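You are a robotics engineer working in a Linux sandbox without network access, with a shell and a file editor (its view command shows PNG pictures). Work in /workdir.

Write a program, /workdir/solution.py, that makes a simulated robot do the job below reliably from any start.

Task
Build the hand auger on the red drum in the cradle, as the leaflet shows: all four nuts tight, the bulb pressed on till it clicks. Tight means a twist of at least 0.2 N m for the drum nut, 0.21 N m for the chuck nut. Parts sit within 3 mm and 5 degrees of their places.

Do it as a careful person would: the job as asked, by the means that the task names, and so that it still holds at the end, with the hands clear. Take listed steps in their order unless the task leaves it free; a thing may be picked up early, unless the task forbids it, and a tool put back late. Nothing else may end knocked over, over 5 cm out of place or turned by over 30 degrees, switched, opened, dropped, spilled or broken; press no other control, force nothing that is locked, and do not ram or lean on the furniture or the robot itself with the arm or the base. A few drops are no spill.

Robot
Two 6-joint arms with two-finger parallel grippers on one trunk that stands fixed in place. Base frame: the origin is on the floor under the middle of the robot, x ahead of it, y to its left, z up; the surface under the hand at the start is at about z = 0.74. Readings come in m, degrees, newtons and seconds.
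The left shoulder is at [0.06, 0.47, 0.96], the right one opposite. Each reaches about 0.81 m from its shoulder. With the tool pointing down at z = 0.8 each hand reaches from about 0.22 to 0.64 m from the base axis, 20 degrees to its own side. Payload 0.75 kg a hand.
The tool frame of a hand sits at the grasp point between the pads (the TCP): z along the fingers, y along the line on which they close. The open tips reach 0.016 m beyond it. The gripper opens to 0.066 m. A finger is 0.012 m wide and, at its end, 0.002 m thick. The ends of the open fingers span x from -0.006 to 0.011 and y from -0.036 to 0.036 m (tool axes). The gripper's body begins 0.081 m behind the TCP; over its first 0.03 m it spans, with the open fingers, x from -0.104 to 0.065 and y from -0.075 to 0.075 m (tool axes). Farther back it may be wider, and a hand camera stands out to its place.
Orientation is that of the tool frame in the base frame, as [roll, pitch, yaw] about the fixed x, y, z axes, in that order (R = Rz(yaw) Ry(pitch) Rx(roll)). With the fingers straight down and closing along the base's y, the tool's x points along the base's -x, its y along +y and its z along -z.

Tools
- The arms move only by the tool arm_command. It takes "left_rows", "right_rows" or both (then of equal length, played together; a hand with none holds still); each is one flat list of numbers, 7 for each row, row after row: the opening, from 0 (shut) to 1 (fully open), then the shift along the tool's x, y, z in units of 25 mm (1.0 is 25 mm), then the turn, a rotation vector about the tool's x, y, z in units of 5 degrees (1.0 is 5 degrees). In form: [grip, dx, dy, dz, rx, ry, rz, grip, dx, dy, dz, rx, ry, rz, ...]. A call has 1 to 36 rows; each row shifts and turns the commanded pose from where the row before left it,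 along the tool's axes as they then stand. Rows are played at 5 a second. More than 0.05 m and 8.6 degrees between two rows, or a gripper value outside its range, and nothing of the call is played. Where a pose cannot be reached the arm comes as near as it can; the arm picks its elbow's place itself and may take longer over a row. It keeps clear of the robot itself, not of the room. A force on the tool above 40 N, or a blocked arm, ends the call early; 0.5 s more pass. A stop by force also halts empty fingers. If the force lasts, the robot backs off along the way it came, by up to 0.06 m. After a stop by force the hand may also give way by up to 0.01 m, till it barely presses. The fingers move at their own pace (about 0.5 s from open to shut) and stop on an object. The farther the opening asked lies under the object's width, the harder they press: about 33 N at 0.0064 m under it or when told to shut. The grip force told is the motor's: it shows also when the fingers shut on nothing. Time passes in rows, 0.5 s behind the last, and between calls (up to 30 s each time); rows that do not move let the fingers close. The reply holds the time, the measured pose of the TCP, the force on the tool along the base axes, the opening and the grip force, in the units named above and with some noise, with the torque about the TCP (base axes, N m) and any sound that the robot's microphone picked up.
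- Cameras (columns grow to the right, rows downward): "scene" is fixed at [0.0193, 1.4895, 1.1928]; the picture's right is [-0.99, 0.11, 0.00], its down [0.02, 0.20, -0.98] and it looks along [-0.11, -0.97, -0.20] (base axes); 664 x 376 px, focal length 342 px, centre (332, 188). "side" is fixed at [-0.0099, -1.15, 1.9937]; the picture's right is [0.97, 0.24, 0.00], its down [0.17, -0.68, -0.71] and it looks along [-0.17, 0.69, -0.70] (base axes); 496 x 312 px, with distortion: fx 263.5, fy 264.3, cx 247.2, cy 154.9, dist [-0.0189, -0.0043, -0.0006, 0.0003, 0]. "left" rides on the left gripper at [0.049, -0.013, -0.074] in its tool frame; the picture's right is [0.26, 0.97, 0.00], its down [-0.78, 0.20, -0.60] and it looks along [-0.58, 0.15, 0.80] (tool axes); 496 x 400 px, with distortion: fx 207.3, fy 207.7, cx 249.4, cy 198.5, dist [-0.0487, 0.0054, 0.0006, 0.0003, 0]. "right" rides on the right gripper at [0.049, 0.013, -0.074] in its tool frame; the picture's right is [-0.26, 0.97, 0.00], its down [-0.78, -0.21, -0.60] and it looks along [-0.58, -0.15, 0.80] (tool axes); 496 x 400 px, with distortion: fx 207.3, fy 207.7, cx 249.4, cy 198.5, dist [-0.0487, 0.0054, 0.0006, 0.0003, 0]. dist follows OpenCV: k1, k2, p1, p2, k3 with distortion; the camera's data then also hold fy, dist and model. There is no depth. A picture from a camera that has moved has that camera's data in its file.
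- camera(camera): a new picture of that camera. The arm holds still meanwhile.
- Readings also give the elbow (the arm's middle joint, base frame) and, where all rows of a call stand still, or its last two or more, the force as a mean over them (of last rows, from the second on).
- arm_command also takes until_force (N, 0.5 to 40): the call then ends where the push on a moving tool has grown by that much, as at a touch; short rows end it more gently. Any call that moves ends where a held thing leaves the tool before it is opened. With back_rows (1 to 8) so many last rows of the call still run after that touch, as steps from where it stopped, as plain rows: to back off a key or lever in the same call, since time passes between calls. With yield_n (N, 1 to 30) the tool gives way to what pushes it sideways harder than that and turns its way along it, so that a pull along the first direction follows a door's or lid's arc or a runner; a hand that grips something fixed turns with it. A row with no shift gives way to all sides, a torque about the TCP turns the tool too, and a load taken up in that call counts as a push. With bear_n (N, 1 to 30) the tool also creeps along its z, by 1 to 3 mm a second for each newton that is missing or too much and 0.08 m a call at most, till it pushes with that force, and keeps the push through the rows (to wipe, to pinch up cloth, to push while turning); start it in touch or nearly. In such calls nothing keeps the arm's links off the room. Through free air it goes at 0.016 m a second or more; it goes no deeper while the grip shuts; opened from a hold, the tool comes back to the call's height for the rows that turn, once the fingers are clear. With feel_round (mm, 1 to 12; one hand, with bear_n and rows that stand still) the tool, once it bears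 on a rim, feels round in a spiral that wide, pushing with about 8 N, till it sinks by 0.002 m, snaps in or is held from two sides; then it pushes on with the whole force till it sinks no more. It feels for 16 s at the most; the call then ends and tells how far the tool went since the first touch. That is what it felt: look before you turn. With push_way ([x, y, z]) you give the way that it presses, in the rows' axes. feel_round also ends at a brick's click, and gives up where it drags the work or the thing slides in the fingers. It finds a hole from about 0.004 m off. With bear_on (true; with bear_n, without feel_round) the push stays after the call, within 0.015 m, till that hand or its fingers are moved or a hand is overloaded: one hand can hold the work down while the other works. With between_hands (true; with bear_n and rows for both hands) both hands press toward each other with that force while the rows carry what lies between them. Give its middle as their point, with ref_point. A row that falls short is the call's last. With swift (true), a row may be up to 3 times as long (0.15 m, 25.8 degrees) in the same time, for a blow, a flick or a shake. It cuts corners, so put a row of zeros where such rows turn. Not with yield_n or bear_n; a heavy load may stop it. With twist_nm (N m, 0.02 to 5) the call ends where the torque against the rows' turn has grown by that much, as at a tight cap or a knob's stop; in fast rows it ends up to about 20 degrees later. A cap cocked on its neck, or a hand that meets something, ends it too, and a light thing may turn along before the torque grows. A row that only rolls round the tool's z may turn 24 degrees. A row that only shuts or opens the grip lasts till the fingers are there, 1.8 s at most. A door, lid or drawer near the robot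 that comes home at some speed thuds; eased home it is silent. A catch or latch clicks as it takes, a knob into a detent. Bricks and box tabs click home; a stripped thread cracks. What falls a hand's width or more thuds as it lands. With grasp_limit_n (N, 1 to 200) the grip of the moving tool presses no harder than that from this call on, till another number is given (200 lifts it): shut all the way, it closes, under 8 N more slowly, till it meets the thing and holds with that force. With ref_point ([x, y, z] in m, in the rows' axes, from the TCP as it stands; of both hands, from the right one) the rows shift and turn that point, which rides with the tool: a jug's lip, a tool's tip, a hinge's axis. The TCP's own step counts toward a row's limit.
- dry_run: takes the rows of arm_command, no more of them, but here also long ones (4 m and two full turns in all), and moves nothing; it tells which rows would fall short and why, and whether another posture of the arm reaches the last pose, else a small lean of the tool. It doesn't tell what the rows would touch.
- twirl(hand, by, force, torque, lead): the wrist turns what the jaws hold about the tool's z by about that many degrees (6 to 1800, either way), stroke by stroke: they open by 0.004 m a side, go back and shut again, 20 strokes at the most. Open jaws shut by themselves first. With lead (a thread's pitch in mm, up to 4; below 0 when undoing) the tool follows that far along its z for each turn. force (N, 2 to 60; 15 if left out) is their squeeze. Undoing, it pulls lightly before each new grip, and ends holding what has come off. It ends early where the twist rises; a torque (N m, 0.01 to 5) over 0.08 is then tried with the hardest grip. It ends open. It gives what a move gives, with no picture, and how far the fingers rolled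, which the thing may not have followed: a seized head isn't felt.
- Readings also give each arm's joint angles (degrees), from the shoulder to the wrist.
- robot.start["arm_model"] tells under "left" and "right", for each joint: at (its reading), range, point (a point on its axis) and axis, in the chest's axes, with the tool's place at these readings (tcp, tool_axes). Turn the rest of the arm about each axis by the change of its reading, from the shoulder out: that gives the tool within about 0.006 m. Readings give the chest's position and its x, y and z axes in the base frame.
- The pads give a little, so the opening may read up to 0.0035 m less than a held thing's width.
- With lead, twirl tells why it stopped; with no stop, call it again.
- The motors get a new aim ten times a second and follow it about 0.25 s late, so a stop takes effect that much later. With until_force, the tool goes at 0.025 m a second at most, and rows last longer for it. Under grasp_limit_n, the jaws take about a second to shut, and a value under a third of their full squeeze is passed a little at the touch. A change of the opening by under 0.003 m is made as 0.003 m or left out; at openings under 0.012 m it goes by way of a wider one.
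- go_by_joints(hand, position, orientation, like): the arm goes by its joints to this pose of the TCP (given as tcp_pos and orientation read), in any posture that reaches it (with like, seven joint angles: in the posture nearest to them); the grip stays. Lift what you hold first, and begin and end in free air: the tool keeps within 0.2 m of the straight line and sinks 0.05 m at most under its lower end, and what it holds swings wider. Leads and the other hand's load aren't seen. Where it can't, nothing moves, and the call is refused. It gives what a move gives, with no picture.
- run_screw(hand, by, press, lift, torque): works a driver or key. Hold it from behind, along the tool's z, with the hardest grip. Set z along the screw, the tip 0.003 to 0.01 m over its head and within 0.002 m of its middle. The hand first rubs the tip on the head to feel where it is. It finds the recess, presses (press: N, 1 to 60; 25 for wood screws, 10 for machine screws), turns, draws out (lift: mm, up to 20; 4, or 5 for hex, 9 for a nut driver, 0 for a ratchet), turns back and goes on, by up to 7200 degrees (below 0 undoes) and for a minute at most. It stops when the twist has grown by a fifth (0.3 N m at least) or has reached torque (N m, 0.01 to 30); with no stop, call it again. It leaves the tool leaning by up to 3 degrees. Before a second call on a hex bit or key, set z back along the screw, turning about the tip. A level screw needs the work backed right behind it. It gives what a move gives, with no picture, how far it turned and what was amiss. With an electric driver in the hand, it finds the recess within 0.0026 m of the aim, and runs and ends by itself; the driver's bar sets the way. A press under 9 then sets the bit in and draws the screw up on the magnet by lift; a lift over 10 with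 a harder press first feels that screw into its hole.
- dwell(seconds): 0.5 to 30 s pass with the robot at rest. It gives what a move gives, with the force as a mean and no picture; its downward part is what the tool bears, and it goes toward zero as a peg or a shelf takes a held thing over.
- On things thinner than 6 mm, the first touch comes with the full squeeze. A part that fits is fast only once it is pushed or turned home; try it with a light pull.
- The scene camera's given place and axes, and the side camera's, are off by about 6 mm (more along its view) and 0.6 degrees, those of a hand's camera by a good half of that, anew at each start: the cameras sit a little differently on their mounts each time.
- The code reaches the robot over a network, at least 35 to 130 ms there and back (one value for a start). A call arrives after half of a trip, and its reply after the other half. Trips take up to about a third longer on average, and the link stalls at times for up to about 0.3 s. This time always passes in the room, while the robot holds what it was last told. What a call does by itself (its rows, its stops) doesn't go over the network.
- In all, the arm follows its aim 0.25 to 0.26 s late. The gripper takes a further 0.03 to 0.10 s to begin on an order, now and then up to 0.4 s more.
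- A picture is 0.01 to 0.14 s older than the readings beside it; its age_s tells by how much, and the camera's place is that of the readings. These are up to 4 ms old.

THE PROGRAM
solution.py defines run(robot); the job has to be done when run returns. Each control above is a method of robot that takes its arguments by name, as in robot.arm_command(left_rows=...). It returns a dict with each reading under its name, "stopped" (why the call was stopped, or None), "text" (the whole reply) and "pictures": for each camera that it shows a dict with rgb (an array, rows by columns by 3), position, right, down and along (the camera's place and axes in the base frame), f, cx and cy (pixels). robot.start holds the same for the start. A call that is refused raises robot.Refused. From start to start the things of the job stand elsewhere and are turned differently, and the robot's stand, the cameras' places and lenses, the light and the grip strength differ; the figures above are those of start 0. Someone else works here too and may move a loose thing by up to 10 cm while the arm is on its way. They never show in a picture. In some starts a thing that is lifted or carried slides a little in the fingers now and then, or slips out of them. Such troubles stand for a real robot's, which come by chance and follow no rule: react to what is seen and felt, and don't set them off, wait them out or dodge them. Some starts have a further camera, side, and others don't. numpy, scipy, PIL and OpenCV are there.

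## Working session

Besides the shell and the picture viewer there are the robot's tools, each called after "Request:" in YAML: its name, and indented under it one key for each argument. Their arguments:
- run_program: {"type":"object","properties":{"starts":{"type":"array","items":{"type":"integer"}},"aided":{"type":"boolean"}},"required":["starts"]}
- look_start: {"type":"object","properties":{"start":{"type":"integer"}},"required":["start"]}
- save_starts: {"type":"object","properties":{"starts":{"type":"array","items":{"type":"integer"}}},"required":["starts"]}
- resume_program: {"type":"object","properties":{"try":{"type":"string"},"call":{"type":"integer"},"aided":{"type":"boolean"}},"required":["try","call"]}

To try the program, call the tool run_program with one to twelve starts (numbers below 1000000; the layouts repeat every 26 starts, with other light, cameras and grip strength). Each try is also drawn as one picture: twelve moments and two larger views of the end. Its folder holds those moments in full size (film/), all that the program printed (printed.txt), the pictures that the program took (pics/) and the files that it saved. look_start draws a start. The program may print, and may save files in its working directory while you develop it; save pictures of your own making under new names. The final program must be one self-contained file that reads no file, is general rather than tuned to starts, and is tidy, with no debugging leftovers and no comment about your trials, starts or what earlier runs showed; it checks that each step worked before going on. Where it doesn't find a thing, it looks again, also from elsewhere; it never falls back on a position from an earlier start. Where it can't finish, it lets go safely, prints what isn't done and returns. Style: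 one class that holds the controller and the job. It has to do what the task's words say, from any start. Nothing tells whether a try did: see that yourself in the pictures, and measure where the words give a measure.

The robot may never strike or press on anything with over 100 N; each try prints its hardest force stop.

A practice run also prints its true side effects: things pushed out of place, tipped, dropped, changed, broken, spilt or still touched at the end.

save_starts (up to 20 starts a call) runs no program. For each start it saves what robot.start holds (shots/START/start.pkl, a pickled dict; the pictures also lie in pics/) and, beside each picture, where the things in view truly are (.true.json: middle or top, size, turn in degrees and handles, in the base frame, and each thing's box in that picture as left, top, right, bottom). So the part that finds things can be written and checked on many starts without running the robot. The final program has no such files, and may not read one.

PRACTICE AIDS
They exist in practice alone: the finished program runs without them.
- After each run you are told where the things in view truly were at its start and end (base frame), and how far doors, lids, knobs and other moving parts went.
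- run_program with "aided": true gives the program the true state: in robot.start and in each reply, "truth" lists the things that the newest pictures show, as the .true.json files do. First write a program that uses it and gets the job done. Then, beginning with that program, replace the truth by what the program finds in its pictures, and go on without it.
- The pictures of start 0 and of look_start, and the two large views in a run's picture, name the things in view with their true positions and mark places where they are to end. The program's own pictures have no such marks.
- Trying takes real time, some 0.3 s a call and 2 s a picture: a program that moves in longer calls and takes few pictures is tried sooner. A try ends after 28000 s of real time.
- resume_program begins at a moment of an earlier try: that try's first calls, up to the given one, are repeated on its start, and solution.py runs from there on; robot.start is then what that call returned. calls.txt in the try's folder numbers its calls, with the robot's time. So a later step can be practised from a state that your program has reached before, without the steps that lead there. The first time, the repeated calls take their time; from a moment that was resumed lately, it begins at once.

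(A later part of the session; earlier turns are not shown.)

```bash
cd /workdir; sed -n 420,945p dev/full.py | head -c 29000
```

```text
FINGER_EDGES = [[wire([(-3.75, side * 0.13, 14.2), (-19, side * 4.4, -28)], [(-0.7, 0, 16), (4.2, 0, 16)],
                      [(7.2, side * 3.2, 13.1), (11.7, side * 13.1, -9.2)])] for side in (1, -1)]


def box_points(x, y, z, spacing):
    """Points (m) on the faces of a box whose spans are given in mm."""
    lines = [np.linspace(low, high, int(np.ceil(abs(high - low) / spacing)) + 1) for low, high in (x, y, z)]
    points = np.stack(np.meshgrid(*lines), -1).reshape(-1, 3)
    return points[((points == points.min(0)) | (points == points.max(0))).any(1)] * MM


def finger_points():
    depths = [-75, -50, -33, -20, 16]
    bounds = [(-22, -27, -21, -16.1, -3.1), (24, 32, 27, 13.9, 6.7), (9, 6.6, 4.9, 3.6, 0), (34, 34, 25, 17.9, 1.9)]
    slices = []
    for z in (16, 12, 8, 3, -2, -8, -14, -20, -27, -34, -42, -50, -62, -75):
        x0, x1, y0, y1 = (np.interp(z, depths, bound) for bound in bounds)
        slices.append(box_points((x0, x1), (y0, y1), (z, z), 6 if z > -25 else 11))
    return np.vstack(slices)


FINGER_POINTS = finger_points()
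BODY_POINTS = {side: np.vstack([box_points(*spans, 12) for spans in [
    ((-15, 33), (-75, 75), (-105, -75)), ((-40, 25), (-25, 25), (-225, -105)),
    ((-110, -40), (-21, 21), (-140, -85)), ((42, 66), (-24 * side, 0), (-92, -69))]]) for side in (1, -1)}
FOREARM_RADIUS = 0.042
HAND_BALLS = np.array([(0, 0, 0, 35), (0, 0, -45, 60), (0, 0, -90, 80), (-80, 0, -110, 45), (0, 0, -150, 50), (0, 0, -210, 50)]) * MM
PAD, NIP, TIP = np.array([[1, 0, 7], [3, 0, 12.5], [6.65, 0, 16]]) * MM
FLANK = np.array([0.4, 11.6, -6]) * MM


def hand_points(side, opening):
    finger = FINGER_POINTS + [0, opening / 2, 0]
    return np.vstack([finger, finger * [1, -1, 1], BODY_POINTS[side]])


def finger_places(mount, opening):
    """The poses of the two fingers in the hand camera's frame."""
    return [inverse(mount) @ pose([0, side * opening / 2, 0]) for side in (1, -1)]


def fit_mount(views, mount):
    """The hand camera's true pose on the tool, from pictures of the fingers at several openings, the widest first."""
    def moved(x):
        return nudged(mount, np.r_[x[:3] * MM, x[3:]])

    def layout(x):
        return [(view, shape, place, ()) for view in views
                for shape, place in zip(FINGER_EDGES, finger_places(moved(x), view.opening))]

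    wide, narrow = (cv2.GaussianBlur(view.rgb, (0, 0), 1) + 1 for view in views[:2])
    gain = np.median((narrow / wide).reshape(-1, 3), axis=0)
    change = np.minimum(4 * np.linalg.norm(narrow / gain - wide, axis=2), 100).astype(np.float32)
    tip, seen = np.array([0.002, 0, 0.016]), []
    for view, shape, place, _ in layout(np.zeros(6))[2:4]:
        shift = best_shift(Bag(rgb=cv2.merge([change] * 3)), contour(view, shape, place), 16)[0]
        seen.append(project(view, carry(place, tip)) + shift)
    spread = np.array([3, 3, 3, 0.2, 0.2, 0.2])
    rough = least_squares(lambda x: np.r_[(np.array([project(view, carry(place, tip)) for view, _, place, _ in layout(x)[2:4]])
                                           - seen).ravel(), x / spread], np.zeros(6)).x
    found = fit(layout, 2 * spread, (3, 2, 1.5, 1.2), rough)
    return moved(found.x), found.score


def hand_at(place, point, azimuth, tilt):
    """The tool's pose that has a point of the tool at a place."""
    rotation = attitude(azimuth, tilt)
    return pose(place - rotation @ point, rotation)


def nip_of(tilt):
    """The point of a leaning tool that is level with its tips and upright under the middle of what they pinch."""
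    return TIP + (5.1 - 0.135 * tilt) * MM * turn('y', tilt) @ [-1, 0, 0]


def pinch_at(top, azimuth, tilt, lean):
    """The tool's pose that has its tips at the top of a drum nut's rim; leant sideways, it pinches the rim across its corners."""
    middle, sink = 4.7 * MM, 12.2 * MM * abs(np.tan(np.radians(lean)))
    return pose(top - UP * middle, turn('z', azimuth) @ turn('x', lean)) @ hand_at(UP * (middle - sink), nip_of(tilt), 0, tilt)


def flank_span(lean):
    """How far a leaning finger's flank reaches to either side."""
    return sorted(np.sign(lean) * min(0.67 / np.cos(np.radians(lean)), 1) * np.array([-0.011, 0.015]))


def flank_at(place, facing, lean, side):
    """The tool's pose that has a finger's outer flank upright at a place, seen from an azimuth, and leant along it."""
    normal, along = unit(np.array([0, side, 0.441])), unit(np.array([0, -0.441 * side, 1]))
    inward, down = -polar(1, facing), turn('z', facing) @ turn('x', -lean) @ -UP
    rotation = np.c_[inward, down, np.cross(inward, down)] @ np.c_[normal, along, np.cross(normal, along)].T
    return pose(place - rotation @ (FLANK * [1, side, 1]), rotation)


# ---------------------------------------------------------------- room

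GRID_STEP, FAR = 0.004, 0.07
GRID = [np.arange(low, high, GRID_STEP, dtype=np.float32) for low, high in ((0.1, 0.86), (-0.7, 0.7), (0.736, 1.06))]
TABLE = 0.740


def bare_space():
    """Distances, up to FAR, from the robot's stand."""
    return np.repeat(np.minimum(np.maximum(GRID[0][:, None, None] - 0.165, GRID[2] - 0.9), FAR), len(GRID[1]), 1)


def stamp(space, posts):
    """Puts upright cylinders (x, y, radius, foot, top) into a grid of distances."""
    for x, y, radius, foot, top in posts:
        spans = (x - radius, x + radius), (y - radius, y + radius), (foot, top)
        box = tuple(slice(*np.searchsorted(line, (low - FAR, high + FAR))) for line, (low, high) in zip(GRID, spans))
        xs, ys, zs = (line[part] for line, part in zip(GRID, box))
        radial, upright = np.hypot(xs[:, None, None] - x, ys[:, None] - y) - radius, np.maximum(zs - top, foot - zs)
        np.minimum(space[box], np.maximum(radial.astype(np.float32), upright.astype(np.float32)), out=space[box])
    return space


def gaps(space, points):
    """How far each point is from what stands on the table."""
    cells = (points.reshape(-1, 3) - [line[0] for line in GRID]) / GRID_STEP
    return map_coordinates(space, cells.T, order=1, mode='nearest').reshape(points.shape[:-1])


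def clearance(space, places, points):
    """How far some points stay from everything, the table included, at each of some places."""
    points = points @ places[:, :3, :3].transpose(0, 2, 1) + places[:, None, :3, 3]
    return np.minimum(gaps(space, points), points[..., 2] - TABLE).min(1)


# ---------------------------------------------------------------- the parts (mm, from the middle of each one's foot)

RIM, STUD_CIRCLE, CHUCK_PITCH, HOVER, MARGIN = 0.803, 82.0, 0.0015, 0.04, 0.012
NUT_SEAT, STUD_TOP, COLLAR, SHOULDER, NECK_TOP, CABLE_TOP = 0.0043, 0.0193, 0.0547, 0.1105, 0.1259, 0.177
LUGS, HANDLE, CABLE_SLACK = (0, 120, 240), -111, {'cover': 0.6 * MM, 'collet': 0.25 * MM}
TILTS, AZIMUTHS = np.arange(-45, 141, 5), np.arange(0, 360, 5)
ATTITUDES = np.array([[attitude(azimuth, tilt) for azimuth in AZIMUTHS] for tilt in TILTS])
USUAL = np.tile(((TILTS >= 10) & (TILTS <= 70))[:, None], (2, 1, 1))


def lug(azimuth, low, high):
    outline = [(65.6, 11.7), (65.6, -11.7)] + [polar(9.7, angle)[:2] + [STUD_CIRCLE, 0] for angle in (-90, -45, 0, 45, 90)]
    return hull([turn('z', azimuth) @ [x, y, z] for x, y in outline for z in (low, high)])


def hold(height, width, pad=PAD, aside=0, out=0):
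    """A way to grip a part: across a width, with a point of the pads at a height on its axis, aside from that or out along x.

    It lists the tool's poses in the part's frame, by tilt and azimuth.
    """
    points = np.array([polar(aside, azimuth + 90, height) + [out, 0, 0] for azimuth in AZIMUTHS]) * MM
    return Bag(tools=pose(points - ATTITUDES @ pad, ATTITUDES), width=width * MM, pad=pad, aside=aside)


def misses(points, posts):
    radial = np.hypot(points[:, :1] - posts[:, 0], points[:, 1:2] - posts[:, 1]) - posts[:, 2]
    return np.maximum(radial, np.maximum(points[:, 2:] - posts[:, 4], posts[:, 3] - points[:, 2:])).min() > 0.003


def kind(name, shape, posts, holds=(), tilt=35, period=0, weight=0.0, least=0.45):
    """A kind of part.

    Posts are upright cylinders (x, y, radius, foot, top) that hold it, for keeping clear. It is built in with the first of its
    holds, best with the hand at that tilt; the others get it out of tight places. It looks the same after a turn by its period.
    A close look must rate it at least so well.
    """
    posts = np.array(posts, float) * MM
    for way in holds:
        body = np.vstack([hand_points(1, way.width + MARGIN), BODY_POINTS[-1][-60:]])
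        way.weight = weight
        way.clear = np.array([[bool(way.aside) or misses(carry(tool, body), posts) for tool in row[:None if period == 360 else 1]]
                              for row in way.tools])
    return Bag(name=name, shape=shape, posts=posts, holds=holds, width=holds and holds[0].width, tilt=tilt, period=period,
               weight=weight, least=least, bulk=posts[0, 2] + 0.02 * (period == 360))


def around(radius, low, high):
    return [(*polar(STUD_CIRCLE, azimuth)[:2], radius, low, high) for azimuth in LUGS]


DRUM = kind('drum',
            [lathe([(0, -18.5), (66.9, -18.5), (66.9, 0), (64.7, 0), (64.7, -16.5), (0, -16.5)])]
            + [lug(azimuth, -5.5, 0) for azimuth in LUGS]
            + [lathe([(0, 0), (2.65, 0), (2.65, 18.6), (1.95, 19.3), (0, 19.3)], polar(STUD_CIRCLE, azimuth)) for azimuth in LUGS],
            [(0, 0, 67, -19, 0), (0, 0, 57, -63, -19)] + around(11, -6, 0) + around(3, 0, 19.5)
            + [(x, y, 22, -63, -19) for x in (-37, 37) for y in (-37, 37)]
            + [(x, y, 19, -63, -54) for x in (-26, 0, 26) for y in (-62, 62)], period=120)
COIL = kind('coil',
            [lathe([(38.6, 0), (59.4, 0), (61.2, 1.7), (61.2, 28.6), (59.4, 30.3), (38.6, 30.3)]),
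             lathe([(0, 58), (2.6, 58), (2.6, 196), (0, 196)])],
            [(0, 0, 64, 0, 31), (0, 0, 40, 30, 42), (0, 0, 20, 30, 54), (0, 0, 3.2, 0, 196)],
            [hold(175, 5.2)], tilt=25, weight=5.2, least=0.38)
CABLE = COIL.shape[1:]
COVER = kind('cover',
             [lathe([(0, 0), (67, 0), (67, 15.3), (18.5, 50.3), (18.5, 54.7), (12.1, 54.7), (12.1, 110.5), (9.6, 110.5),
                     (9.6, 125.9), (4, 125.9), (4, 90), (0, 90)])]
             + [lug(azimuth, 0, 4.3) for azimuth in LUGS]
             + [lathe([(0, 4.3), (3.4, 4.3), (3.4, 4.31), (0, 4.31)], polar(STUD_CIRCLE, azimuth)) for azimuth in LUGS],
             [(0, 0, radius, 0, 15.3 + 0.72 * (68.5 - radius)) for radius in (67, 64, 61, 57, 53, 48, 43, 37, 31, 24)]
             + [(0, 0, 18.5, 0, 55), (0, 0, 12.1, 0, 111), (0, 0, 9.6, 0, 126)] + around(10, 0, 4.5),
             [hold(97, 24.2)], tilt=45, period=120, weight=1.0)
RING = kind('ring', [lathe([(12.7, 0), (21, 0), (21, 8.3), (12.7, 8.3)])], [(0, 0, 21, 0, 8.5)],
            [hold(6.5, 42, NIP), hold(7, 8.3, NIP, 16.8), hold(7, 8.3, NIP, -16.8)], tilt=45)
GRIP = kind('grip',
            [lathe([(12.9, 0), (19.1, 0), (19.1, 45), (12.9, 45)]),
             hull([(x, side * y, z) for x, low, high in ((16.5, 11.6, 42.4), (114.5, 0, 25.7)) for side in (1, -1)
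                   for y, z in ((11.3, low + 1.5), (11.3, high - 1.5), (9.8, low), (9.8, high))])],
            [(0, 0, 19.3, 0, 45.5)] + [(x, 0, 13, 13 - 0.13 * x, 46 - 0.16 * x) for x in range(26, 110, 10)],
            [hold(28, 38.2), hold(25, 22.6, out=55), hold(18, 22.6, out=95)], tilt=42, period=360, weight=0.8)
RAKE_FACES = [pose([-0.1145, 0, 0])] + [pose([-0.0113, 0, 0], turn('z', side)) @ pose([-0.1, 0, 0]) for side in (90, -90)]
COLLET = kind('collet', [lathe([(4.2, 0), (7.4, 0), (7.85, 2.5), (7.85, 8.5), (6.2, 14.2), (3.2, 14.2)])], [(0, 0, 8, 0, 14)],
              [hold(7, 15.8, NIP)], tilt=40)
NUT = kind('nut', [lathe([(3.2, 0), (6.4, 0), (6.4, 5.7), (11.6, 5.7), (12.45, 6.5), (12.45, 14.1), (11.6, 15), (3.2, 15)])],
           [(0, 0, 12.5, 5.7, 15), (0, 0, 6.5, 0, 6)], [hold(13, 24.9, NIP)])
CHUCK = kind('chuck', [lathe([(3.8, 0), (15.1, 0), (16, 0.9), (16, 28.8), (8.9, 35.9), (3.8, 35.9)])],
             [(0, 0, 16, 0, 31), (0, 0, 12, 0, 36)], [hold(19, 32), hold(25, 32, NIP)], tilt=40, least=0.3)
BULB = kind('bulb', [lathe([(0, 0), (6.7, 0), (6.7, 12.7), (5.3, 12.7), (9, 22), (11.5, 30), (10.4, 38), (5.4, 45.1), (0, 45.1)])],
            [(0, 0, 12, 20, 47), (0, 0, 7, 0, 20)], [hold(30, 23), hold(32, 23, NIP)], tilt=40, least=0.33)


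def upright(place):
    return place[2, 2] > 0.95


def post_points(posts):
    return np.array([[x, y, 0] + polar(radius, angle, z) for x, y, radius, foot, top in posts for angle in range(0, 360, 20)
                     for z in np.linspace(foot, top, 2 + int((top - foot) / 0.02))])


def posts_of(kind, place):
    """The posts that hold a part at a place."""
    if upright(place):
        middles = carry(place, kind.posts[:, :3] * [1, 1, 0])
        return np.c_[middles[:, :2], kind.posts[:, 2], kind.posts[:, 3:] + place[2, 3]]
    points = carry(place, post_points(kind.posts))
    middle = points[:, :2].mean(0)
    return np.array([[*middle, np.linalg.norm(points[:, :2] - middle, axis=1).max(), TABLE, points[:, 2].max()]])


def step(kind, seat, low, entry, level=0.0):
    """A part's seat in the drum's frame, and the level at which it meets the first tight place.

    It is let go between its seat and low above that, and comes in with its foot at entry.
    """
    return Bag(kind=kind, seat=seat, low=low, high=entry - seat[2, 3], level=level)


STEPS = [step(COIL, pose(-UP * 0.019), 0, 0.036), step(COVER, pose(), 0, 0.195),
         *[step(NUT, pose(polar(STUD_CIRCLE * MM, azimuth, NUT_SEAT)), 0.007, 0.04) for azimuth in LUGS],
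         step(RING, pose(UP * COLLAR), 0.035, 0.192, NECK_TOP),
         step(GRIP, pose(UP * (COLLAR + 0.0083), turn('z', HANDLE)), 0.02, 0.192, NECK_TOP),
         step(COLLET, pose(UP * NECK_TOP), 0, 0.192, CABLE_TOP), step(CHUCK, pose(UP * SHOULDER), 0.008, 0.192, CABLE_TOP - 0.03),
         step(BULB, pose(UP * (CABLE_TOP - 0.0085)), 0, 0.196)]


def aimed(view, place, shift):
    """A pose swung about the camera so that it moves by some pixels in the picture."""
    middle = place[:3, 3]
    axis = np.cross(unit(middle), rays_of(view, project(view, middle) + shift))
    return pose(rotation=spin(np.degrees(axis))) @ place


def edge_score(view, edges):
    if edges.outer.sum() < 8:
        return 0.0
    offset, trust = match_edges(view, edges, 2)
    return (trust * (abs(offset) < 1.5))[edges.outer].mean()


def sight(view, shape, place, reach, yaws=(0,)):
    """A large thing's pose in the camera's frame, from a guess that may be off by reach pixels and by one of some yaws."""
    edges = contour(view, shape, place, view.screens, 5)
    if len(edges.local) < 20:
        return Bag(score=0.0)
    place = aimed(view, place, best_shift(view, edges, reach)[0])
    spread = [0.01, 0.01, 0.015, 4, 4, 4]
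    for reaches in ((6, 4), (4, 3, 2, 1.5, 1.5)):
        turned = [place @ pose(rotation=turn('z', yaw)) for yaw in yaws]
        place = max(turned, key=lambda guess: edge_score(view, contour(view, shape, guess, view.screens, 4)))
        found = fit(lambda x: [(view, shape, nudged(place, x), view.screens)], spread, reaches)
        found.place = place = nudged(place, found.x)
    return found


# ---------------------------------------------------------------- what lies on the table

HIDDEN, BARE, WOOD, RED, BRASS, DARK, LIGHT = range(7)
COLOURS = {name: np.array(weights, np.float32) for names, weights in [
    (('drum', 'cover'), (0, 0, 0, 1, 0, 0, 0)), (('coil', 'grip', 'nut'), (0, 0, 0, 0, 0, 1, 0.45)),
    (('collet',), (0, 0, 0.6, 0.3, 1, 0.25, 0)), (('ring', 'chuck'), (0, 0, 0, 0, 0, 0.2, 1)),
    (('bulb',), (0, 0, 0, 0, 0, 0.6, 1))] for name in names}
BOARD, BOSS = 0.749, 0.0056
SPOTS = np.stack(np.meshgrid(GRID[0], GRID[1], [np.float32(0)], indexing='ij'), -1)[:, :, 0]


def label(view):
    """Sorts the pixels by their colour against the table's, which is the commonest greenish one on the table's plane."""
    logs = np.log(cv2.GaussianBlur(view.rgb, (0, 0), 0.8) + 6)
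    tones = np.dstack([logs.mean(2), logs[..., 0] - logs[..., 1], logs[..., 2] - logs[..., 1]])
    rows, columns = np.mgrid[2:len(logs):4, 2:logs.shape[1]:4]
    rays = rays_of(view, np.c_[columns.ravel(), rows.ravel()])
    hidden = (np.isfinite(depth_of(view.screens, rays)) | (rays[:, 1] > 0.5)).reshape(rows.shape)
    hidden = cv2.dilate(hidden.astype(np.uint8), np.ones((5, 5)))
    rays = rays @ view.pose[:3, :3].T
    feet = view.pose[:3, 3] + rays * (TABLE - view.pose[2, 3]) / np.minimum(rays[:, 2:], -1e-6)
    some = tones[rows, columns][(hidden == 0) & (abs(feet[:, :2] - [0.47, 0]) < [0.22, 0.36]).all(1).reshape(rows.shape)]
    some = some[(abs(some[:, 1:] + 0.08) < 0.17).all(1)]
    table = np.array([5, -0.08, -0.08])
    if len(some) > 20:
        table = np.median(some[np.argsort(some[:, 1:].sum(1) - 0.05 * some[:, 0])[:len(some) // 3]], 0)
    for radius in (0.03, 0.03, 0.03):
        near = some[np.linalg.norm(some[:, 1:] - table[1:], axis=1) < radius]
        table = np.median(near, 0) if len(near) > 20 else table
    light, red, blue = np.moveaxis(tones - table, 2, 0)
    rough = np.hypot(cv2.Sobel(light, -1, 1, 0), cv2.Sobel(light, -1, 0, 1)) / 8
    tint = np.hypot(*(cv2.GaussianBlur(cast, (0, 0), 1) for cast in (red, blue)))
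    view.labels = np.select(
        [cv2.resize(hidden, logs.shape[1::-1], interpolation=cv2.INTER_NEAREST) > 0, red > 0.55, blue < -0.22 - 0.5 * red,
         (red > 0.17) & (blue < -0.09), light < -0.72, (red + blue > 0.05) & (red - blue < 0.12) | (tint < 0.1) & (rough > 0.08)],
        [HIDDEN, RED, BRASS, WOOD, DARK, LIGHT], BARE).astype(np.uint8)


def votes(views, height):
    """How many of the views see each spot of a level with each label."""
    counts = np.zeros(SPOTS.shape[:2] + (7,), np.float32)
    for view in views:
        points = carry(inverse(view.pose).astype(np.float32), SPOTS + np.float32([0, 0, height]))
        pixels = np.where(points[..., 2:] > 0.4 * np.linalg.norm(points, axis=2, keepdims=True), project(view, points), -9)
        counts += np.eye(7, dtype=np.float32)[cv2.remap(view.labels, pixels.astype(np.float32), None, cv2.INTER_NEAREST)]
    counts[..., HIDDEN] = 0
    return counts


def silhouette(view, kind, place):
    """The window of a picture that holds a part, and the part's pixels in it; None if it is out of view."""
    seen = inverse(view.pose) @ place
    points = carry(seen, post_points(kind.posts))
    corners = project(view, points[points[:, 2] > 0.4 * np.linalg.norm(points, axis=1)])
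    if len(corners):
        low, high = np.maximum(corners.min(0) - 8, 0).astype(int), np.minimum(corners.max(0) + 8, view.labels.shape[::-1]).astype(int)
        stride = 1 + (high - low).max() // 70
        if (high - low).min() > 8:
            window = slice(low[1], high[1], stride), slice(low[0], high[0], stride)
            rows, columns = np.mgrid[window]
            rays = rays_of(view, np.c_[columns.ravel(), rows.ravel()])
            depth = depth_of([(kind.shape, seen)], rays)
            heights = carry(inverse(seen), rays * np.minimum(depth, 9)[:, None])[:, 2]
            return Bag(window=window, inside=np.isfinite(depth).reshape(rows.shape).astype(np.uint8), stride=stride,
                       brass=(np.isfinite(depth) & (heights < BOSS) & (kind is NUT)).reshape(rows.shape))
    return None


def grown(shown, pixels):
    size = 2 * int(np.ceil(pixels / shown.stride)) + 1
    return cv2.dilate(shown.inside, cv2.getStructuringElement(cv2.MORPH_ELLIPSE, (size, size))) > 0


def likeness(view, kind, place):
    """How much more a part's outline has its colours than a band around it, and the share of it that is in sight."""
    shown = silhouette(view, kind, place)
    if shown is None:
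        return 0.0, 0.0
    labels = view.labels[shown.window]
    matches = np.where(shown.brass, COLOURS['collet'][labels], COLOURS[kind.name][labels])
    inside, band = matches[(shown.inside > 0) & (labels != HIDDEN)], matches[grown(shown, 5) & ~grown(shown, 2) & (labels != HIDDEN)]
    if len(inside) < 12 or len(band) < 6:
        return 0.0, 0.0
    edge = np.r_[shown.inside[[0, -1]].ravel(), shown.inside[:, [0, -1]].ravel()].mean()
    return inside.mean() - band.mean(), len(inside) / shown.inside.sum() * max(1 - 4 * edge, 0)


def blank(view, kind, place):
    """Hides the pixels that a part accounts for."""
    shown = silhouette(view, kind, place)
    if shown:
        box = tuple(slice(part.start, part.stop) for part in shown.window)
        labels = view.labels[box]
        covered = cv2.resize(grown(shown, 2.5).astype(np.uint8), labels.shape[::-1], interpolation=cv2.INTER_NEAREST) > 0
        labels[covered & ((COLOURS[kind.name][labels] > 0.4) | (labels == LIGHT) | (labels == BRASS) & (kind is NUT))] = HIDDEN


def rests(kind, toppled, stride=30):
    """The poses in which a part stands, or else may lie, on a level at the origin."""
    if not toppled:
        return [pose(rotation=turn('z', yaw)) for yaw in np.arange(0, kind.period or 1, 10)]
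    top = kind.posts[:, 4].max()
    if kind is GRIP:
        ways = [turn('z', yaw) @ turn('x', roll) for yaw in range(0, 360, 10) for roll in (90, -90, 180)]
    else:
        tilts = {'bulb': (76,), 'nut': (47, 75, 90)}.get(kind.name, (90,))
        ways = [turn('z', yaw) @ turn('y', tilt) for yaw in range(0, 360, stride) for tilt in tilts] + [turn('x', 180)]
    return [pose(-(way @ UP * top / 2) * [1, 1, 0] - UP * (post_points(kind.posts) @ way[2]).min(), way) for way in ways]


def within(shape, points):
    """Which points lie in a shape."""
    inside = np.zeros(len(points), bool)
    for solid in shape:
        if solid.outline is None:
            inside |= (points @ solid.planes[:, :3].T + solid.planes[:, 3] < 0).all(1)
            continue
        radii, heights = np.linalg.norm((points - solid.at)[:, :2], axis=1), points[:, 2] - solid.at[2]
        crossed = [((z0 > heights) != (z1 > heights)) & (radii < r0 + (heights - z0) * (r1 - r0) / (z1 - z0))
                   for (r0, z0), (r1, z1) in zip(solid.outline, np.roll(solid.outline, -1, 0)) if z0 != z1]
        inside |= np.sum(crossed, 0) % 2 > 0
    return inside


def candidates(views, kind, toppled, allowed):
    """The places where a part's cross-sections best fit the spots that have its colours, the best first."""
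    levels, scores, foot = {}, [], RIM if kind is DRUM else TABLE
    poses, points = rests(kind, toppled), post_points(kind.posts)
    reach = int(np.linalg.norm(points[:, :2], axis=1).max() / GRID_STEP) + (12 if toppled else 5)
    cells = np.mgrid[-reach:reach + 1, -reach:reach + 1, :1][..., 0].reshape(3, -1).T * GRID_STEP
    for rest in poses:
        top = min(carry(rest, points)[:, 2].max(), 0.046)
        scores.append(0)
        for height in (-0.0175, -0.003) if kind is DRUM else (0.003, 0.003 * (top // 0.006), 0.003 * (top // 0.0035)):
            if height not in levels:
                counts = votes(views, foot + height)
                levels[height] = (counts @ np.sqrt(COLOURS[kind.name]) / (counts.sum(2) + 0.3)) ** 2
            inside = within(kind.shape, carry(inverse(rest), cells + UP * height)).reshape(2 * reach + 1, -1)
            if inside.any():
                band = (distance_transform_edt(~inside) < 3.2) & ~inside
                scores[-1] += cv2.filter2D(levels[height], -1, inside / inside.sum() - band / band.sum()) * allowed
    best, way = np.max(scores, 0), np.argmax(scores, 0)
    peaks = np.argwhere((best == cv2.dilate(best, np.ones((7, 7)))) & (best > max(0.3 * best.max(), 0.06)))
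    peaks = sorted(map(tuple, peaks), key=lambda peak: -best[peak])
    return [pose(SPOTS[peak] + UP * foot) @ poses[way[peak]] for peak in peaks]


def refine(kind, place, views, reach):
    """Fits a resting thing's place, which may be off by some reach, to the edges in some views."""
    anchor, spread = UP * kind.posts[0, 3:].mean(), np.array([4, 4, 3]) * MM
    normal, offset = np.diag(1 / spread ** 2), np.zeros(3)
    for view in views:
        seen = inverse(view.pose) @ place
        edges, middle = contour(view, kind.shape, seen, view.screens), carry(seen, anchor)
        if len(edges.local) > 10:
            scale = view.focal[0] / np.linalg.norm(middle)
            ray = view.pose[:3, :3] @ rays_of(view, project(view, middle) + best_shift(view, edges, max(4, int(reach * scale)))[0])
            across = (np.eye(3) - np.outer(ray, ray)) * scale ** 2
            normal += across
            offset += across @ (view.pose[:3, 3] - carry(place, anchor))

    def moved(x):
        return nudged(place @ pose(anchor), x) @ pose(-anchor)

    lean = 0.3 if upright(place) else 3
    found = fit(lambda x: [(view, kind.shape, inverse(view.pose) @ moved(x), view.screens) for view in views],
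                [*spread, lean, lean, 0.001 if abs(place[2, 2]) > 0.95 and not kind.period else 4 + 2 * lean],
                (4, 3, 2, 1.5, 1.5), np.r_[np.linalg.solve(normal, offset), 0, 0, 0])
    found.place = moved(found.x)
    return found


def best_views(kind, place, views):
    """Up to four of some views that show a part at a place, the fullest and nearest first."""
    shares = np.array([likeness(view, kind, place)[1] for view in views])
    near = [np.linalg.norm(view.pose[:3, 3] - place[:3, 3]) for view in views]
    return [views[k] for k in np.argsort(near - shares)[:4] if shares[k] > 0.5 * shares.max()]


def weigh(kind, place, views):
    """Fits a guess at a part's place to the views that show it best, and rates the outcome by colours and edges."""
    views, large = best_views(kind, place, views), kind.bulk > 0.03
    if not views:
        return Bag(rating=0.0, place=place)

    def promise(guess):
        total = 0.0
        for view in views[:2]:
            seen = inverse(view.pose) @ guess
            shift, score = best_shift(view, contour(view, kind.shape, seen, view.screens, 4 if large else 2), 20 if large else 8)
            total += score + (0 if large else likeness(view, kind, view.pose @ aimed(view, seen, shift))[0])
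        return total

    def rated(guess):
        found = refine(kind, guess, views, 0.03 if large else 0.007)
        colours, shares = np.array([likeness(view, kind, found.place) for view in views]).T
        found.colour = colours @ shares / (shares.sum() + 0.02)
        found.rating = (found.colour + found.score) / 2 - 0.05 * (not upright(guess)) - 0.1 * (guess[2, 2] < -0.5)
        return found

    centre = kind.posts[:, :3].mean(0) * [1, 1, 0] + UP * kind.posts[:, 4].max() / 2
    if kind.period:
        middle = carry(place, centre)
        return rated(max((pose(middle, turn('z', yaw)) @ pose(-middle) @ place
                          for yaw in (range(-60, 60, 6) if kind is COVER else range(-18, 19, 6))), key=promise))
    found = rated(place)
    if abs(place[2, 2]) > 0.95 or found.colour < 0.15:
        return found
    ground = pose([*carry(found.place, centre)[:2], carry(place, post_points(kind.posts))[:, 2].min()])
    guesses = sorted((ground @ rest for rest in rests(kind, True, 20)[:-1]), key=promise)[-4:]
    found = max(found, *map(rated, guesses), key=lambda option: option.rating)
    middle = carry(found.place, centre)
    return max(found, rated(pose(middle, turn('z', 180)) @ pose(-middle) @ found.place), key=lambda option: option.rating)


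def table_top(counts):
    """The spots within the table's outline, and those on a board."""
    seen = counts.sum(2) + 0.3
    bare = cv2.morphologyEx((counts[..., BARE] / seen > 0.6).astype(np.uint8), cv2.MORPH_OPEN, np.ones((5, 5)))
    count, pieces, stats, _ = cv2.connectedComponentsWithStats(bare)
    near = np.bincount(pieces[(abs(SPOTS[..., :2] - [0.47, 0]) < [0.2, 0.3]).all(2)], minlength=count)
    bare &= near[pieces] > 0
    wood = (counts[..., WOOD] / seen > 0.6).astype(np.uint8)
    boards = cv2.findContours(cv2.morphologyEx(wood, cv2.MORPH_OPEN, np.ones((7, 7))), cv2.RETR_EXTERNAL, cv2.CHAIN_APPROX_SIMPLE)[0]
    table = cv2.fillConvexPoly(np.zeros_like(bare), cv2.convexHull(cv2.findNonZero(bare)), 1) if bare.any() else bare
    return table > 0, (cv2.fillPoly(np.zeros_like(bare), [cv2.convexHull(board) for board in boards], 1) > 0) & (table > 0)


def clutter_of(views, allowed, boards):
    """A grid of distances from the boards and from whatever else the views cannot see past; that is taken to taper upward."""
    solid, tops = allowed.copy(), np.zeros(allowed.shape, np.float32)
    for height in TABLE + np.arange(0.008, 0.1, 0.008):
        counts = votes(views, height)
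        solid &= counts[..., RED:].sum(2) > 5 * counts[..., BARE:RED].sum(2) + 1
        tops[solid] = height + 0.006 if height < TABLE + 0.09 else 1.05
    solid = cv2.morphologyEx((tops > 0).astype(np.uint8), cv2.MORPH_OPEN, np.ones((2, 2))) > 0
    tops = np.maximum(np.minimum(tops, TABLE + 0.035 + 1.3 * GRID_STEP * distance_transform_edt(solid)) * solid, BOARD * boards)
    space = bare_space()
    for top in np.r_[BOARD, TABLE + np.arange(0.014, 0.06, 0.008), TABLE + np.arange(0.07, 0.3
```

```bash
cd /workdir; cat dev/job_3.py dev/job_4.py; awk '{ if (length($0) > 140) print FILENAME": "FNR": "length($0) }' dev/full.py; python -m pyflakes dev/full.py 2>&1 | head
```

```text
    # ------------------------------------------------------------ turning nuts

    def start_nut(self, thing):
        """Sets a drum nut on its stud, where it slides down to the start of its thread, and runs it down."""
        if thing.seat is None:
            arm, seat = self.present(thing)
            self.dock(arm, None, seat, 0.015, 0.012)
            self.let_be(arm, pose(UP * 0.0055) @ thing.step.seat, 0.006, 0.003)
        self.roll_nut(thing)

    def plan_roll(self, thing):
        """The arm, and the facing, lean and side of a finger's flank, that best roll a drum nut along its rim."""
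        top = carry(self.drum.place, [*thing.seat[:2, 3], STUD_TOP])
        outward, best = heading(top - self.drum.place[:3, 3]), (np.inf,)
        ways = list(product(outward + np.arange(-60, 61, 5), np.outer((-1, 1), (30, 35, 40, 44, 48, 52, 56)).ravel(), (1, -1)))
        paths = np.array([[flank_at(top + polar(NUT.width / 2, facing) + polar(along, facing - 90), facing, lean, side)
                           for along in flank_span(lean)] for facing, lean, side in ways])
        for arm in self.arms:
            costs = self.stance(arm, paths, 0, self.space([thing]), push=3)
            costs += [3 * abs(np.cos(np.radians(facing - heading(top - arm.shoulder)))) + abs(abs(lean) - 48) / 20
                      for facing, lean, _ in ways]
            best = min(best, (costs.min(), arm, *ways[costs.argmin()]), key=lambda way: way[0])
        if best[0] == np.inf:
            raise Trouble('a drum nut is out of reach')
        return best[1:]

    def roll_nut(self, thing):
        """Runs a drum nut down its stud by stroking its rim with the flank of the shut fingers."""
        arm, facing, lean, side = self.plan_roll(thing)
        first, last = flank_span(lean)
        site, push, inset = self.drum.place, -polar(5.5, facing), 0.2 * (last - first)

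        def tool(along, gap, rise=0.0):
            top = carry(site, [*thing.seat[:2, 3], STUD_TOP + rise])
            return flank_at(top + polar(NUT.width / 2 + gap, facing) + polar(along, facing - 90), facing, lean, side)

        def stroke(start, end):
            steps = [(start, 0.005, 0.0), (start, -0.002, push / 2)] + [(along, -0.002, push) for along in np.linspace(start, end, 4)]
            steps += [(end, 0.003, 0.0), (end, 0.005, 0.0), ((start + end) / 2, 0.005, 0.0)]
            return [(self.joints(arm, tool(along, gap)), force) for along, gap, force in steps]

        self.park(self.other(arm))
        self.set_grip(arm, 0, 0)
        rounds = [0.0] * int(np.clip(thing.seat[2, 3] - NUT_SEAT - 0.0007, 0, 0.0043) / 0.00085) + [inset] * int(0.34 / (last - first - inset))
        for _ in range(3):
            self.travel(arm, tool(last, 0.008, 0.025))
            site = self.inspect(arm, part=thing).site
            self.line(arm, tool(last, 0.007), 0.01)
            self.settle(arm, tool(last, 0.005), FLANK * [1, side, 1], MM, tries=2)
            while rounds and self.drive(arm, 3 * (steps := stroke(first + rounds[0], last - rounds[0]))):
                self.rebase(arm, steps[-1][0], 0.3)
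                rounds.pop(0)
            self.line(arm, tool(first, 0.01, 0.025), 0.012)
            if not rounds:
                return self.add(thing, pose([*thing.seat[:2, 3], NUT_SEAT]))
        raise Trouble('a drum nut does not run down')

    def plan_pinch(self, thing, middle, shortest, longest, tips):
        """The cost, arm, tilt, lean and azimuths of the best clockwise stroke of the fingers about an upright axis.

        It shuns strokes that would wedge a tilted finger in between a drum nut and the cover.
        """
        best, space, small = Bag(cost=np.inf), self.space([thing]), thing.kind is NUT
        for lean, arm, tilt in product((0, -21, 21, -29, 29) if small else (0,), self.arms, (0, 8, 16, 25, 32, 39, 45, 50)):
            if best.cost < abs(lean) / 10:
                break
            azimuths = heading(middle - arm.shoulder) + np.arange(150, -151, -3)
            tools = np.array([pinch_at(middle, azimuth, tilt, lean) if small else hand_at(middle, PAD, azimuth, tilt)
                              for azimuth in azimuths])
            costs = self.stance(arm, np.stack([tools, pose(UP * 0.03) @ tools], 1), thing.kind.width + 0.005, space, tips)
            costs += small * (abs(wrap(azimuths - heading(middle - self.drum.place[:3, 3]) - 90)) < 45) * tilt / 6
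            for count in range(shortest // 3 + 1, longest // 3 + 2):
                worst = np.lib.stride_tricks.sliding_window_view(costs, count).max(1)
                cost = worst.min() + tilt / 30 + abs(lean) / 28 + 4 * np.log(longest / (3 * count - 3))
                if cost < best.cost:
                    best = Bag(cost=cost, arm=arm, tilt=tilt, lean=lean, azimuths=azimuths[worst.argmin():][:count])
        return best

    def twist(self, arm):
        """The clockwise twist on what the fingers hold, from the last joint's torque."""
        along = self.tool(arm)[:3, 2]
        return (self.reply[arm.name + '_ft_torque'] @ along + 0.07) / along[2]

    def stroke(self, arm, path, push, rows):
        """Turns the hand along some joint readings; tells the twist felt after each few rows."""
        twists = np.full(-(-len(path) // rows), -np.inf)
        for k in range(len(twists)):
            if not self.drive(arm, [(q, push) for q in path[k * rows:][:rows]]):
                break
            twists[k] = self.twist(arm)
        return twists

    def wrench(self, arm, thing, path, push, rows, idle, ample=0.36):
        """Grips a nut and turns it, till the twist is ample or the fingers lose it.

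        It tells the twists beyond the idle ones, and by how much the fingers were farther apart at the end than the nut is wide.
        """
        self.set_grip(arm, 0, 3)
        twists = []
        while len(twists) < len(idle) and max(twists, default=0) < ample and arm.opening > thing.kind.width - 0.003:
            twist = self.stroke(arm, path[len(twists) * rows:][:rows], push, rows)[0] - idle[len(twists)]
            twists.append(twist if arm.opening > thing.kind.width - 0.003 else 0.0)
        excess = arm.opening - thing.kind.width
        self.set_grip(arm, thing.kind.width + 0.008)
        return twists or [0.0], excess

    def unhook(self, arm, rise, entry):
        """Lifts the open fingers off a nut; if one is caught under the lug, they first go back to where they came in."""
        height = self.tool(arm)[2, 3]
        self.lift(arm, rise, 0.008)
        if self.tool(arm)[2, 3] < height + 0.35 * rise:
            self.line(arm, entry, 0.008)
            self.lift(arm, rise, 0.008)

    def tighten_nut(self, thing, wary):
        """Tightens a drum nut with the fingertips; where the cover is in their way, they slide down it to the nut.

        Leaning fingers creep on the nut, so they take more strokes. Too deep they catch the lug, too high they slip off;
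        both show in their opening, and such a stroke does not count. If wary, it stops where it does not see the nut.
        It tells whether the nut has borne the twist that is asked for.
        """
        top = carry(self.drum.place, [*thing.seat[:2, 3], STUD_TOP])
        deep, shallow = self.plan_pinch(thing, top - UP * 0.008, 9, 27, MM), self.plan_pinch(thing, top - UP * 0.0025, 9, 27, -MM)
        way, depth, push = (shallow, 0.005, -3 * UP) if shallow.cost + 1.5 < deep.cost else (deep, 0.007, 0.0)
        if way.cost == np.inf:
            raise Trouble('a drum nut is out of reach')
        arm, azimuths = way.arm, np.linspace(way.azimuths[0], way.azimuths[-1], len(way.azimuths) // 2 + 2)
        leaning = way is deep and way.lean != 0
        depth -= leaning * 0.003 * (way.lean / 29) ** 2
        clear, (sweep, ample) = 0.033 * abs(np.sin(np.radians(way.lean))), (220, 0.5) if way.lean else (100, 0.36)
        least = min(int(sweep / (azimuths[0] - azimuths[-1])), 10) + (way.tilt > 20)

        def tool(azimuth, rise):
            return pinch_at(top + UP * rise, azimuth, way.tilt, way.lean)

        def path(rise):
            return [self.joints(arm, tool(azimuth, rise)) for azimuth in azimuths[1:]]

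        self.park(self.other(arm))
        self.set_grip(arm, NUT.width + 0.008, 0)
        self.travel(arm, tool(azimuths[0], clear + 0.012))
        peaks, idle = [], self.stroke(arm, path(clear + 0.012), 0.0, 1)
        for count in range(least + 3 + 2 * leaning):
            if len(peaks) >= least and sorted(peaks)[-3] >= 0.25 or count == min(least, 7) and max(peaks, default=0) < 0.15:
                break
            self.line(arm, tool(azimuths[0], clear + 0.007), 0.01)
            found = self.inspect(arm, part=thing)
            self.add(thing, pose([*thing.seat[:2, 3], NUT_SEAT]))
            if wary and found.scores[-1] < 0.4:
                break
            top = carry(found.site, [*thing.seat[:2, 3], STUD_TOP])
            self.settle(arm, tool(azimuths[0], clear + 0.003), TIP, 0.7 * MM, tries=3)
            self.drive(arm, [(self.joints(arm, tool(azimuths[0], rise)), push) for rise in (clear / 2 - MM, -depth, -depth)])
            if leaning:
                self.settle(arm, tool(azimuths[0], -depth), TIP, MM, 0.8 * MM, 2)
            twists, excess = self.wrench(arm, thing, path(-depth), push, 1, idle, ample)
            self.unhook(arm, clear + depth + 0.008, tool(azimuths[0], -depth))
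            astray = leaning * (int(excess < -0.002) - int(excess > 0.4 * MM))
            peaks += [] if astray else [max(twists)]
            depth += 1.2 * MM * astray
        self.lift(arm, 0.02)
        return sum(peak > 0.2 for peak in peaks) > 1

    def fasten_nut(self, thing):
        """Tightens a drum nut; one that is still loose is run down further, and one that has come off is fetched again."""
        for attempt in range(3):
            if thing.seat is not None and self.tighten_nut(thing, attempt == 0):
                return
            if thing.seat is not None and not self.seated(thing, thing.seat, 0.012):
                thing.place = None
            self.start_nut(thing)
        raise Trouble('a drum nut does not get tight')

    def screw_chuck(self, thing):
        """Screws the chuck nut down, stroke by stroke, till it is tight; the twist counts once the turns match its height."""
        middle = self.drum.place[:3, 3] + UP * (SHOULDER + 0.02)
        way = self.plan_pinch(thing, middle, 30, 180, 2 * MM)
        if way.cost == np.inf:
            raise Trouble('the chuck nut is out of reach')
        arm, tilt, azimuths, rows = way.arm, way.tilt, way.azimuths[::2], 3
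        self.park(self.other(arm))
        self.set_grip(arm, CHUCK.width + 0.012, 0)
        self.travel(arm, hand_at(middle + UP * 0.03, PAD, azimuths[0], tilt))
        self.line(arm, hand_at(middle, PAD, azimuths[0], tilt), 0.012)
        middle = carry(self.inspect(arm, part=thing).site, UP * (SHOULDER + 0.02))
        path = [self.joints(arm, hand_at(middle, PAD, azimuth, tilt)) for azimuth in azimuths]
        due, wanted, hard, idle = 360 * (thing.seat[2, 3] - SHOULDER - 0.5 * MM) / CHUCK_PITCH, 3 + (tilt > 30), 0, None
        while hard < wanted and due > -2000:
            self.settle(arm, self.tool(arm, path[0]), PAD, MM, tries=2)
            if idle is None:
                idle, done = self.stroke(arm, path[1:], 0.0, rows), len(path)
            else:
                twists = self.wrench(arm, thing, path[1:], -1.5 * UP, rows, idle)[0]
                done = rows * len(twists)
                due -= 6 * done
                hard = hard + 1 if np.percentile(twists, 70) > (0.17 if due < 0 else 0.28) else 0
            self.follow(arm, path[:done][::-1])
        self.lift(arm, 0.03)
        if hard < wanted or not self.seated(thing, thing.step.seat):
            self.add(thing, pose(UP * 0.003) @ thing.step.seat)
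            raise Trouble('the chuck nut does not get tight')

    # ------------------------------------------------------------ finding things

    def sweep(self, shift):
        """Pictures of the whole table from well above everything."""
        views, space = [], self.space()
        for arm in self.arms:
            for x, y, tilt in ((0.5, 0.34, 15), (0.49, 0.11, 18), (0.4, 0.09, 0), (0.28, 0.09, 0), (0.28, 0.34, 0), (0.4, 0.34, 0)):
                tools = np.array([pose([x - back, (y + shift) * arm.side, z], attitude(0, tilt))
                                  for z in (1.0, 1.03, 1.06) for back in (0, 0.02, 0.04)])
                costs = strain(backward(arm, pose(-arm.offsets[6:9]) @ tools) - arm.offsets[:6])
                fit_for_use = (costs < 2) & (self.room(arm, tools, hand_points(arm.side, OPENING), space) > 0.025)
                if fit_for_use.any():
                    views.append(self.look_from(arm, tools[fit_for_use.argmax()]))
        return views

    def peek(self):
        """Pictures from both sides of what lies behind the drum."""
        target, space, views = np.r_[self.drum.place[:2, 3] + [0.09, 0], TABLE], self.space(), []
        for arm, azimuths in product(self.arms, ((100, 90, 80), (70, 60))):
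            ahead = heading(target - arm.shoulder)
            tool = first_of(self.vantage(arm, target, -azimuth * arm.side - ahead, tilt, 0, np.array([-0.02, 0, 0.13]), space)
                            for azimuth, tilt in product(azimuths, (10, 25, 40)))
            if tool is not None:
                views.append(self.look_from(arm, tool))
        return views

    def find_drum(self, views):
        """Tells the drum from the other red things, and takes the views that show it as its first sightings."""
        best = 0.55, None
        for view in views:
            label(view)
        for place in candidates(views, DRUM, False, True)[:3]:
            for view in best_views(DRUM, place, views)[:2]:
                found = sight(view, DRUM.shape, inverse(view.pose) @ place, 40, range(-60, 60, 6))
                if found.score > best[0] and abs((view.pose @ found.place)[2, 3] - RIM) < 0.03:
                    best = found.score, view.pose @ found.place
        if best[1] is not None:
            self.drum.place = pose([*best[1][:2, 3], RIM], turn('z', wrap(heading(best[1][:3, 0]), 120)))
            for view in views:
                if likeness(view, DRUM, self.drum.place)[1] > 0.6:
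                    self.sight_drum(view, 40, range(-12, 13, 4))

    def spot(self, kind, views, allowed):
        """The best rated place of a part of some kind, standing or lying; those far off or tried in vain count for less."""
        best = Bag(rating=0.0, place=np.eye(4))
        for toppled in (False, True) if kind.posts[0, 2] < 0.02 else (False,):
            for place in candidates(views, kind, toppled, allowed)[:3 if toppled or kind is COVER else 6]:
                for raised in np.unique(self.boards[np.linalg.norm(SPOTS[..., :2] - place[:2, 3], axis=2) < 0.012]):
                    found = weigh(kind, pose(UP * (BOARD - TABLE) * raised) @ place, views)
                    found.rating -= max(apart(place, self.drum.place)[0] - 0.43, 0)
                    found.rating -= 0.12 * any(name == kind.name and apart(place, decoy)[0] < 0.015 for name, decoy in self.decoys)
                    best = max(best, found, key=lambda option: option.rating)
        return best

    def locate(self, views):
        """Finds the table, the loose parts and the clutter in some views, and rates how sure it is of each part."""
        for view in views:
            view.pose = self.eye(view.arm, view.q)
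            label(view)
        self.table, self.boards = table_top(votes(views, TABLE + 0.004))
        fixed, loose = [thing for thing in self.things if thing.seat is not None], [part for part in self.parts if part.seat is None]
        allowed = self.table & (stamp(bare_space(), posts_of(DRUM, self.drum.place))[..., 2] > 0) & (abs(SPOTS[..., 1]) < 0.6)
        for view, thing in product(views, fixed):
            blank(view, thing.kind, thing.place)
        for thing in sorted(loose, key=lambda part: -part.kind.bulk):
            found = self.spot(thing.kind, views, allowed)
            thing.place, thing.rating = found.place if found.rating > 0.4 else None, found.rating
            for view in views if thing.place is not None else ():
                blank(view, thing.kind, thing.place)
        taken = stamp(bare_space(), np.vstack([posts_of(thing.kind, thing.place) for thing in self.things]))[..., :8].min(2) < 0.006
        self.clutter = clutter_of(views, self.table & ~taken, self.boards & ~taken)

    def survey(self, wanted, views=()):
        """Looks over the table, again from elsewhere as long as one of some parts is in doubt."""
        views = list(views) or self.sweep(0)
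        for shift in (0.08, -0.05, None):
            self.locate(views)
            if shift is None or all(thing.rating >= 0.54 for thing in wanted):
                return
            views += self.sweep(shift) + (self.peek() if shift > 0 else [])

    def close_views(self, thing):
        """Pictures of a loose part from close by, along clear lines of sight; more of the collet, which looks alike from all sides."""
        height, space, views = thing.kind.posts[:, 4].max(), self.space(), []
        middle = carry(thing.place, thing.kind.posts[:, :3].mean(0) * [1, 1, 0] + UP * 0.3 * height)
        spot, others = np.array([-0.02, 0, 0.05 + thing.kind.bulk + 0.25 * height + 0.02]), self.space([thing])
        for arm in sorted(self.arms, key=lambda arm: np.linalg.norm(arm.shoulder - middle)):
            for swing, tilt in ((-30, 25), (30, 25), (0, 10), (-30, 45), (30, 45), (0, -15), (-65, 35), (65, 35), (0, 55)):
                tool = self.vantage(arm, middle, swing, tilt, 0, spot, space)
                if tool is not None and gaps(others, np.linspace(carry(tool, arm.mount[:3, 3]), middle, 20)[:-2]).min() > MM:
                    views.append(self.look_from(arm, tool))
                    label(views[-1])
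                if len(views) == (4 if thing.kind is COLLET else 2):
                    return views
        return views

    def distrust(self, thing):
        self.decoys.append((thing.kind.name, thing.place))
        thing.place = None

    def find(self, thing):
        """Fits the places of a loose part and its neighbours from close by; if it is gone, the table is surveyed anew."""
        for _ in range(3):
            if thing.place is None:
                self.survey([thing])
            if thing.place is None:
                break
            views = self.close_views(thing)
            for other in (other for other in self.things if other is not thing):
                if other.seat is None and apart(other.place, thing.place)[0] < 0.08 + other.kind.bulk:
                    found = weigh(other.kind, other.place, views)
                    other.place = found.place if found.rating > 0.55 else other.place
                for view in views:
                    blank(view, other.kind, other.place)
            near = np.linalg.norm(SPOTS[..., :2] - thing.place[:2, 3], axis=2) < (0.13 if thing.kind is GRIP else 0.02 + thing.kind.bulk)
            options = [weigh(thing.kind, thing.place, views), self.spot(thing.kind, views, near)]
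            if thing.kind is COLLET and upright(options[1].place) and options[1].rating < 0.8:
                options.append(weigh(COLLET, pose(options[1].place[:3, 3]) @ rests(COLLET, True)[0], views))
            found = max(options, key=lambda option: option.rating)
            thing.rating = found.rating
            if thing.rating > thing.kind.least:
                thing.place = found.place
                return
            self.distrust(thing)
        raise Trouble(f'the {thing.kind.name} is not to be seen')
dev/full.py: 1943: 143
python3.13: No module named pyflakes
```

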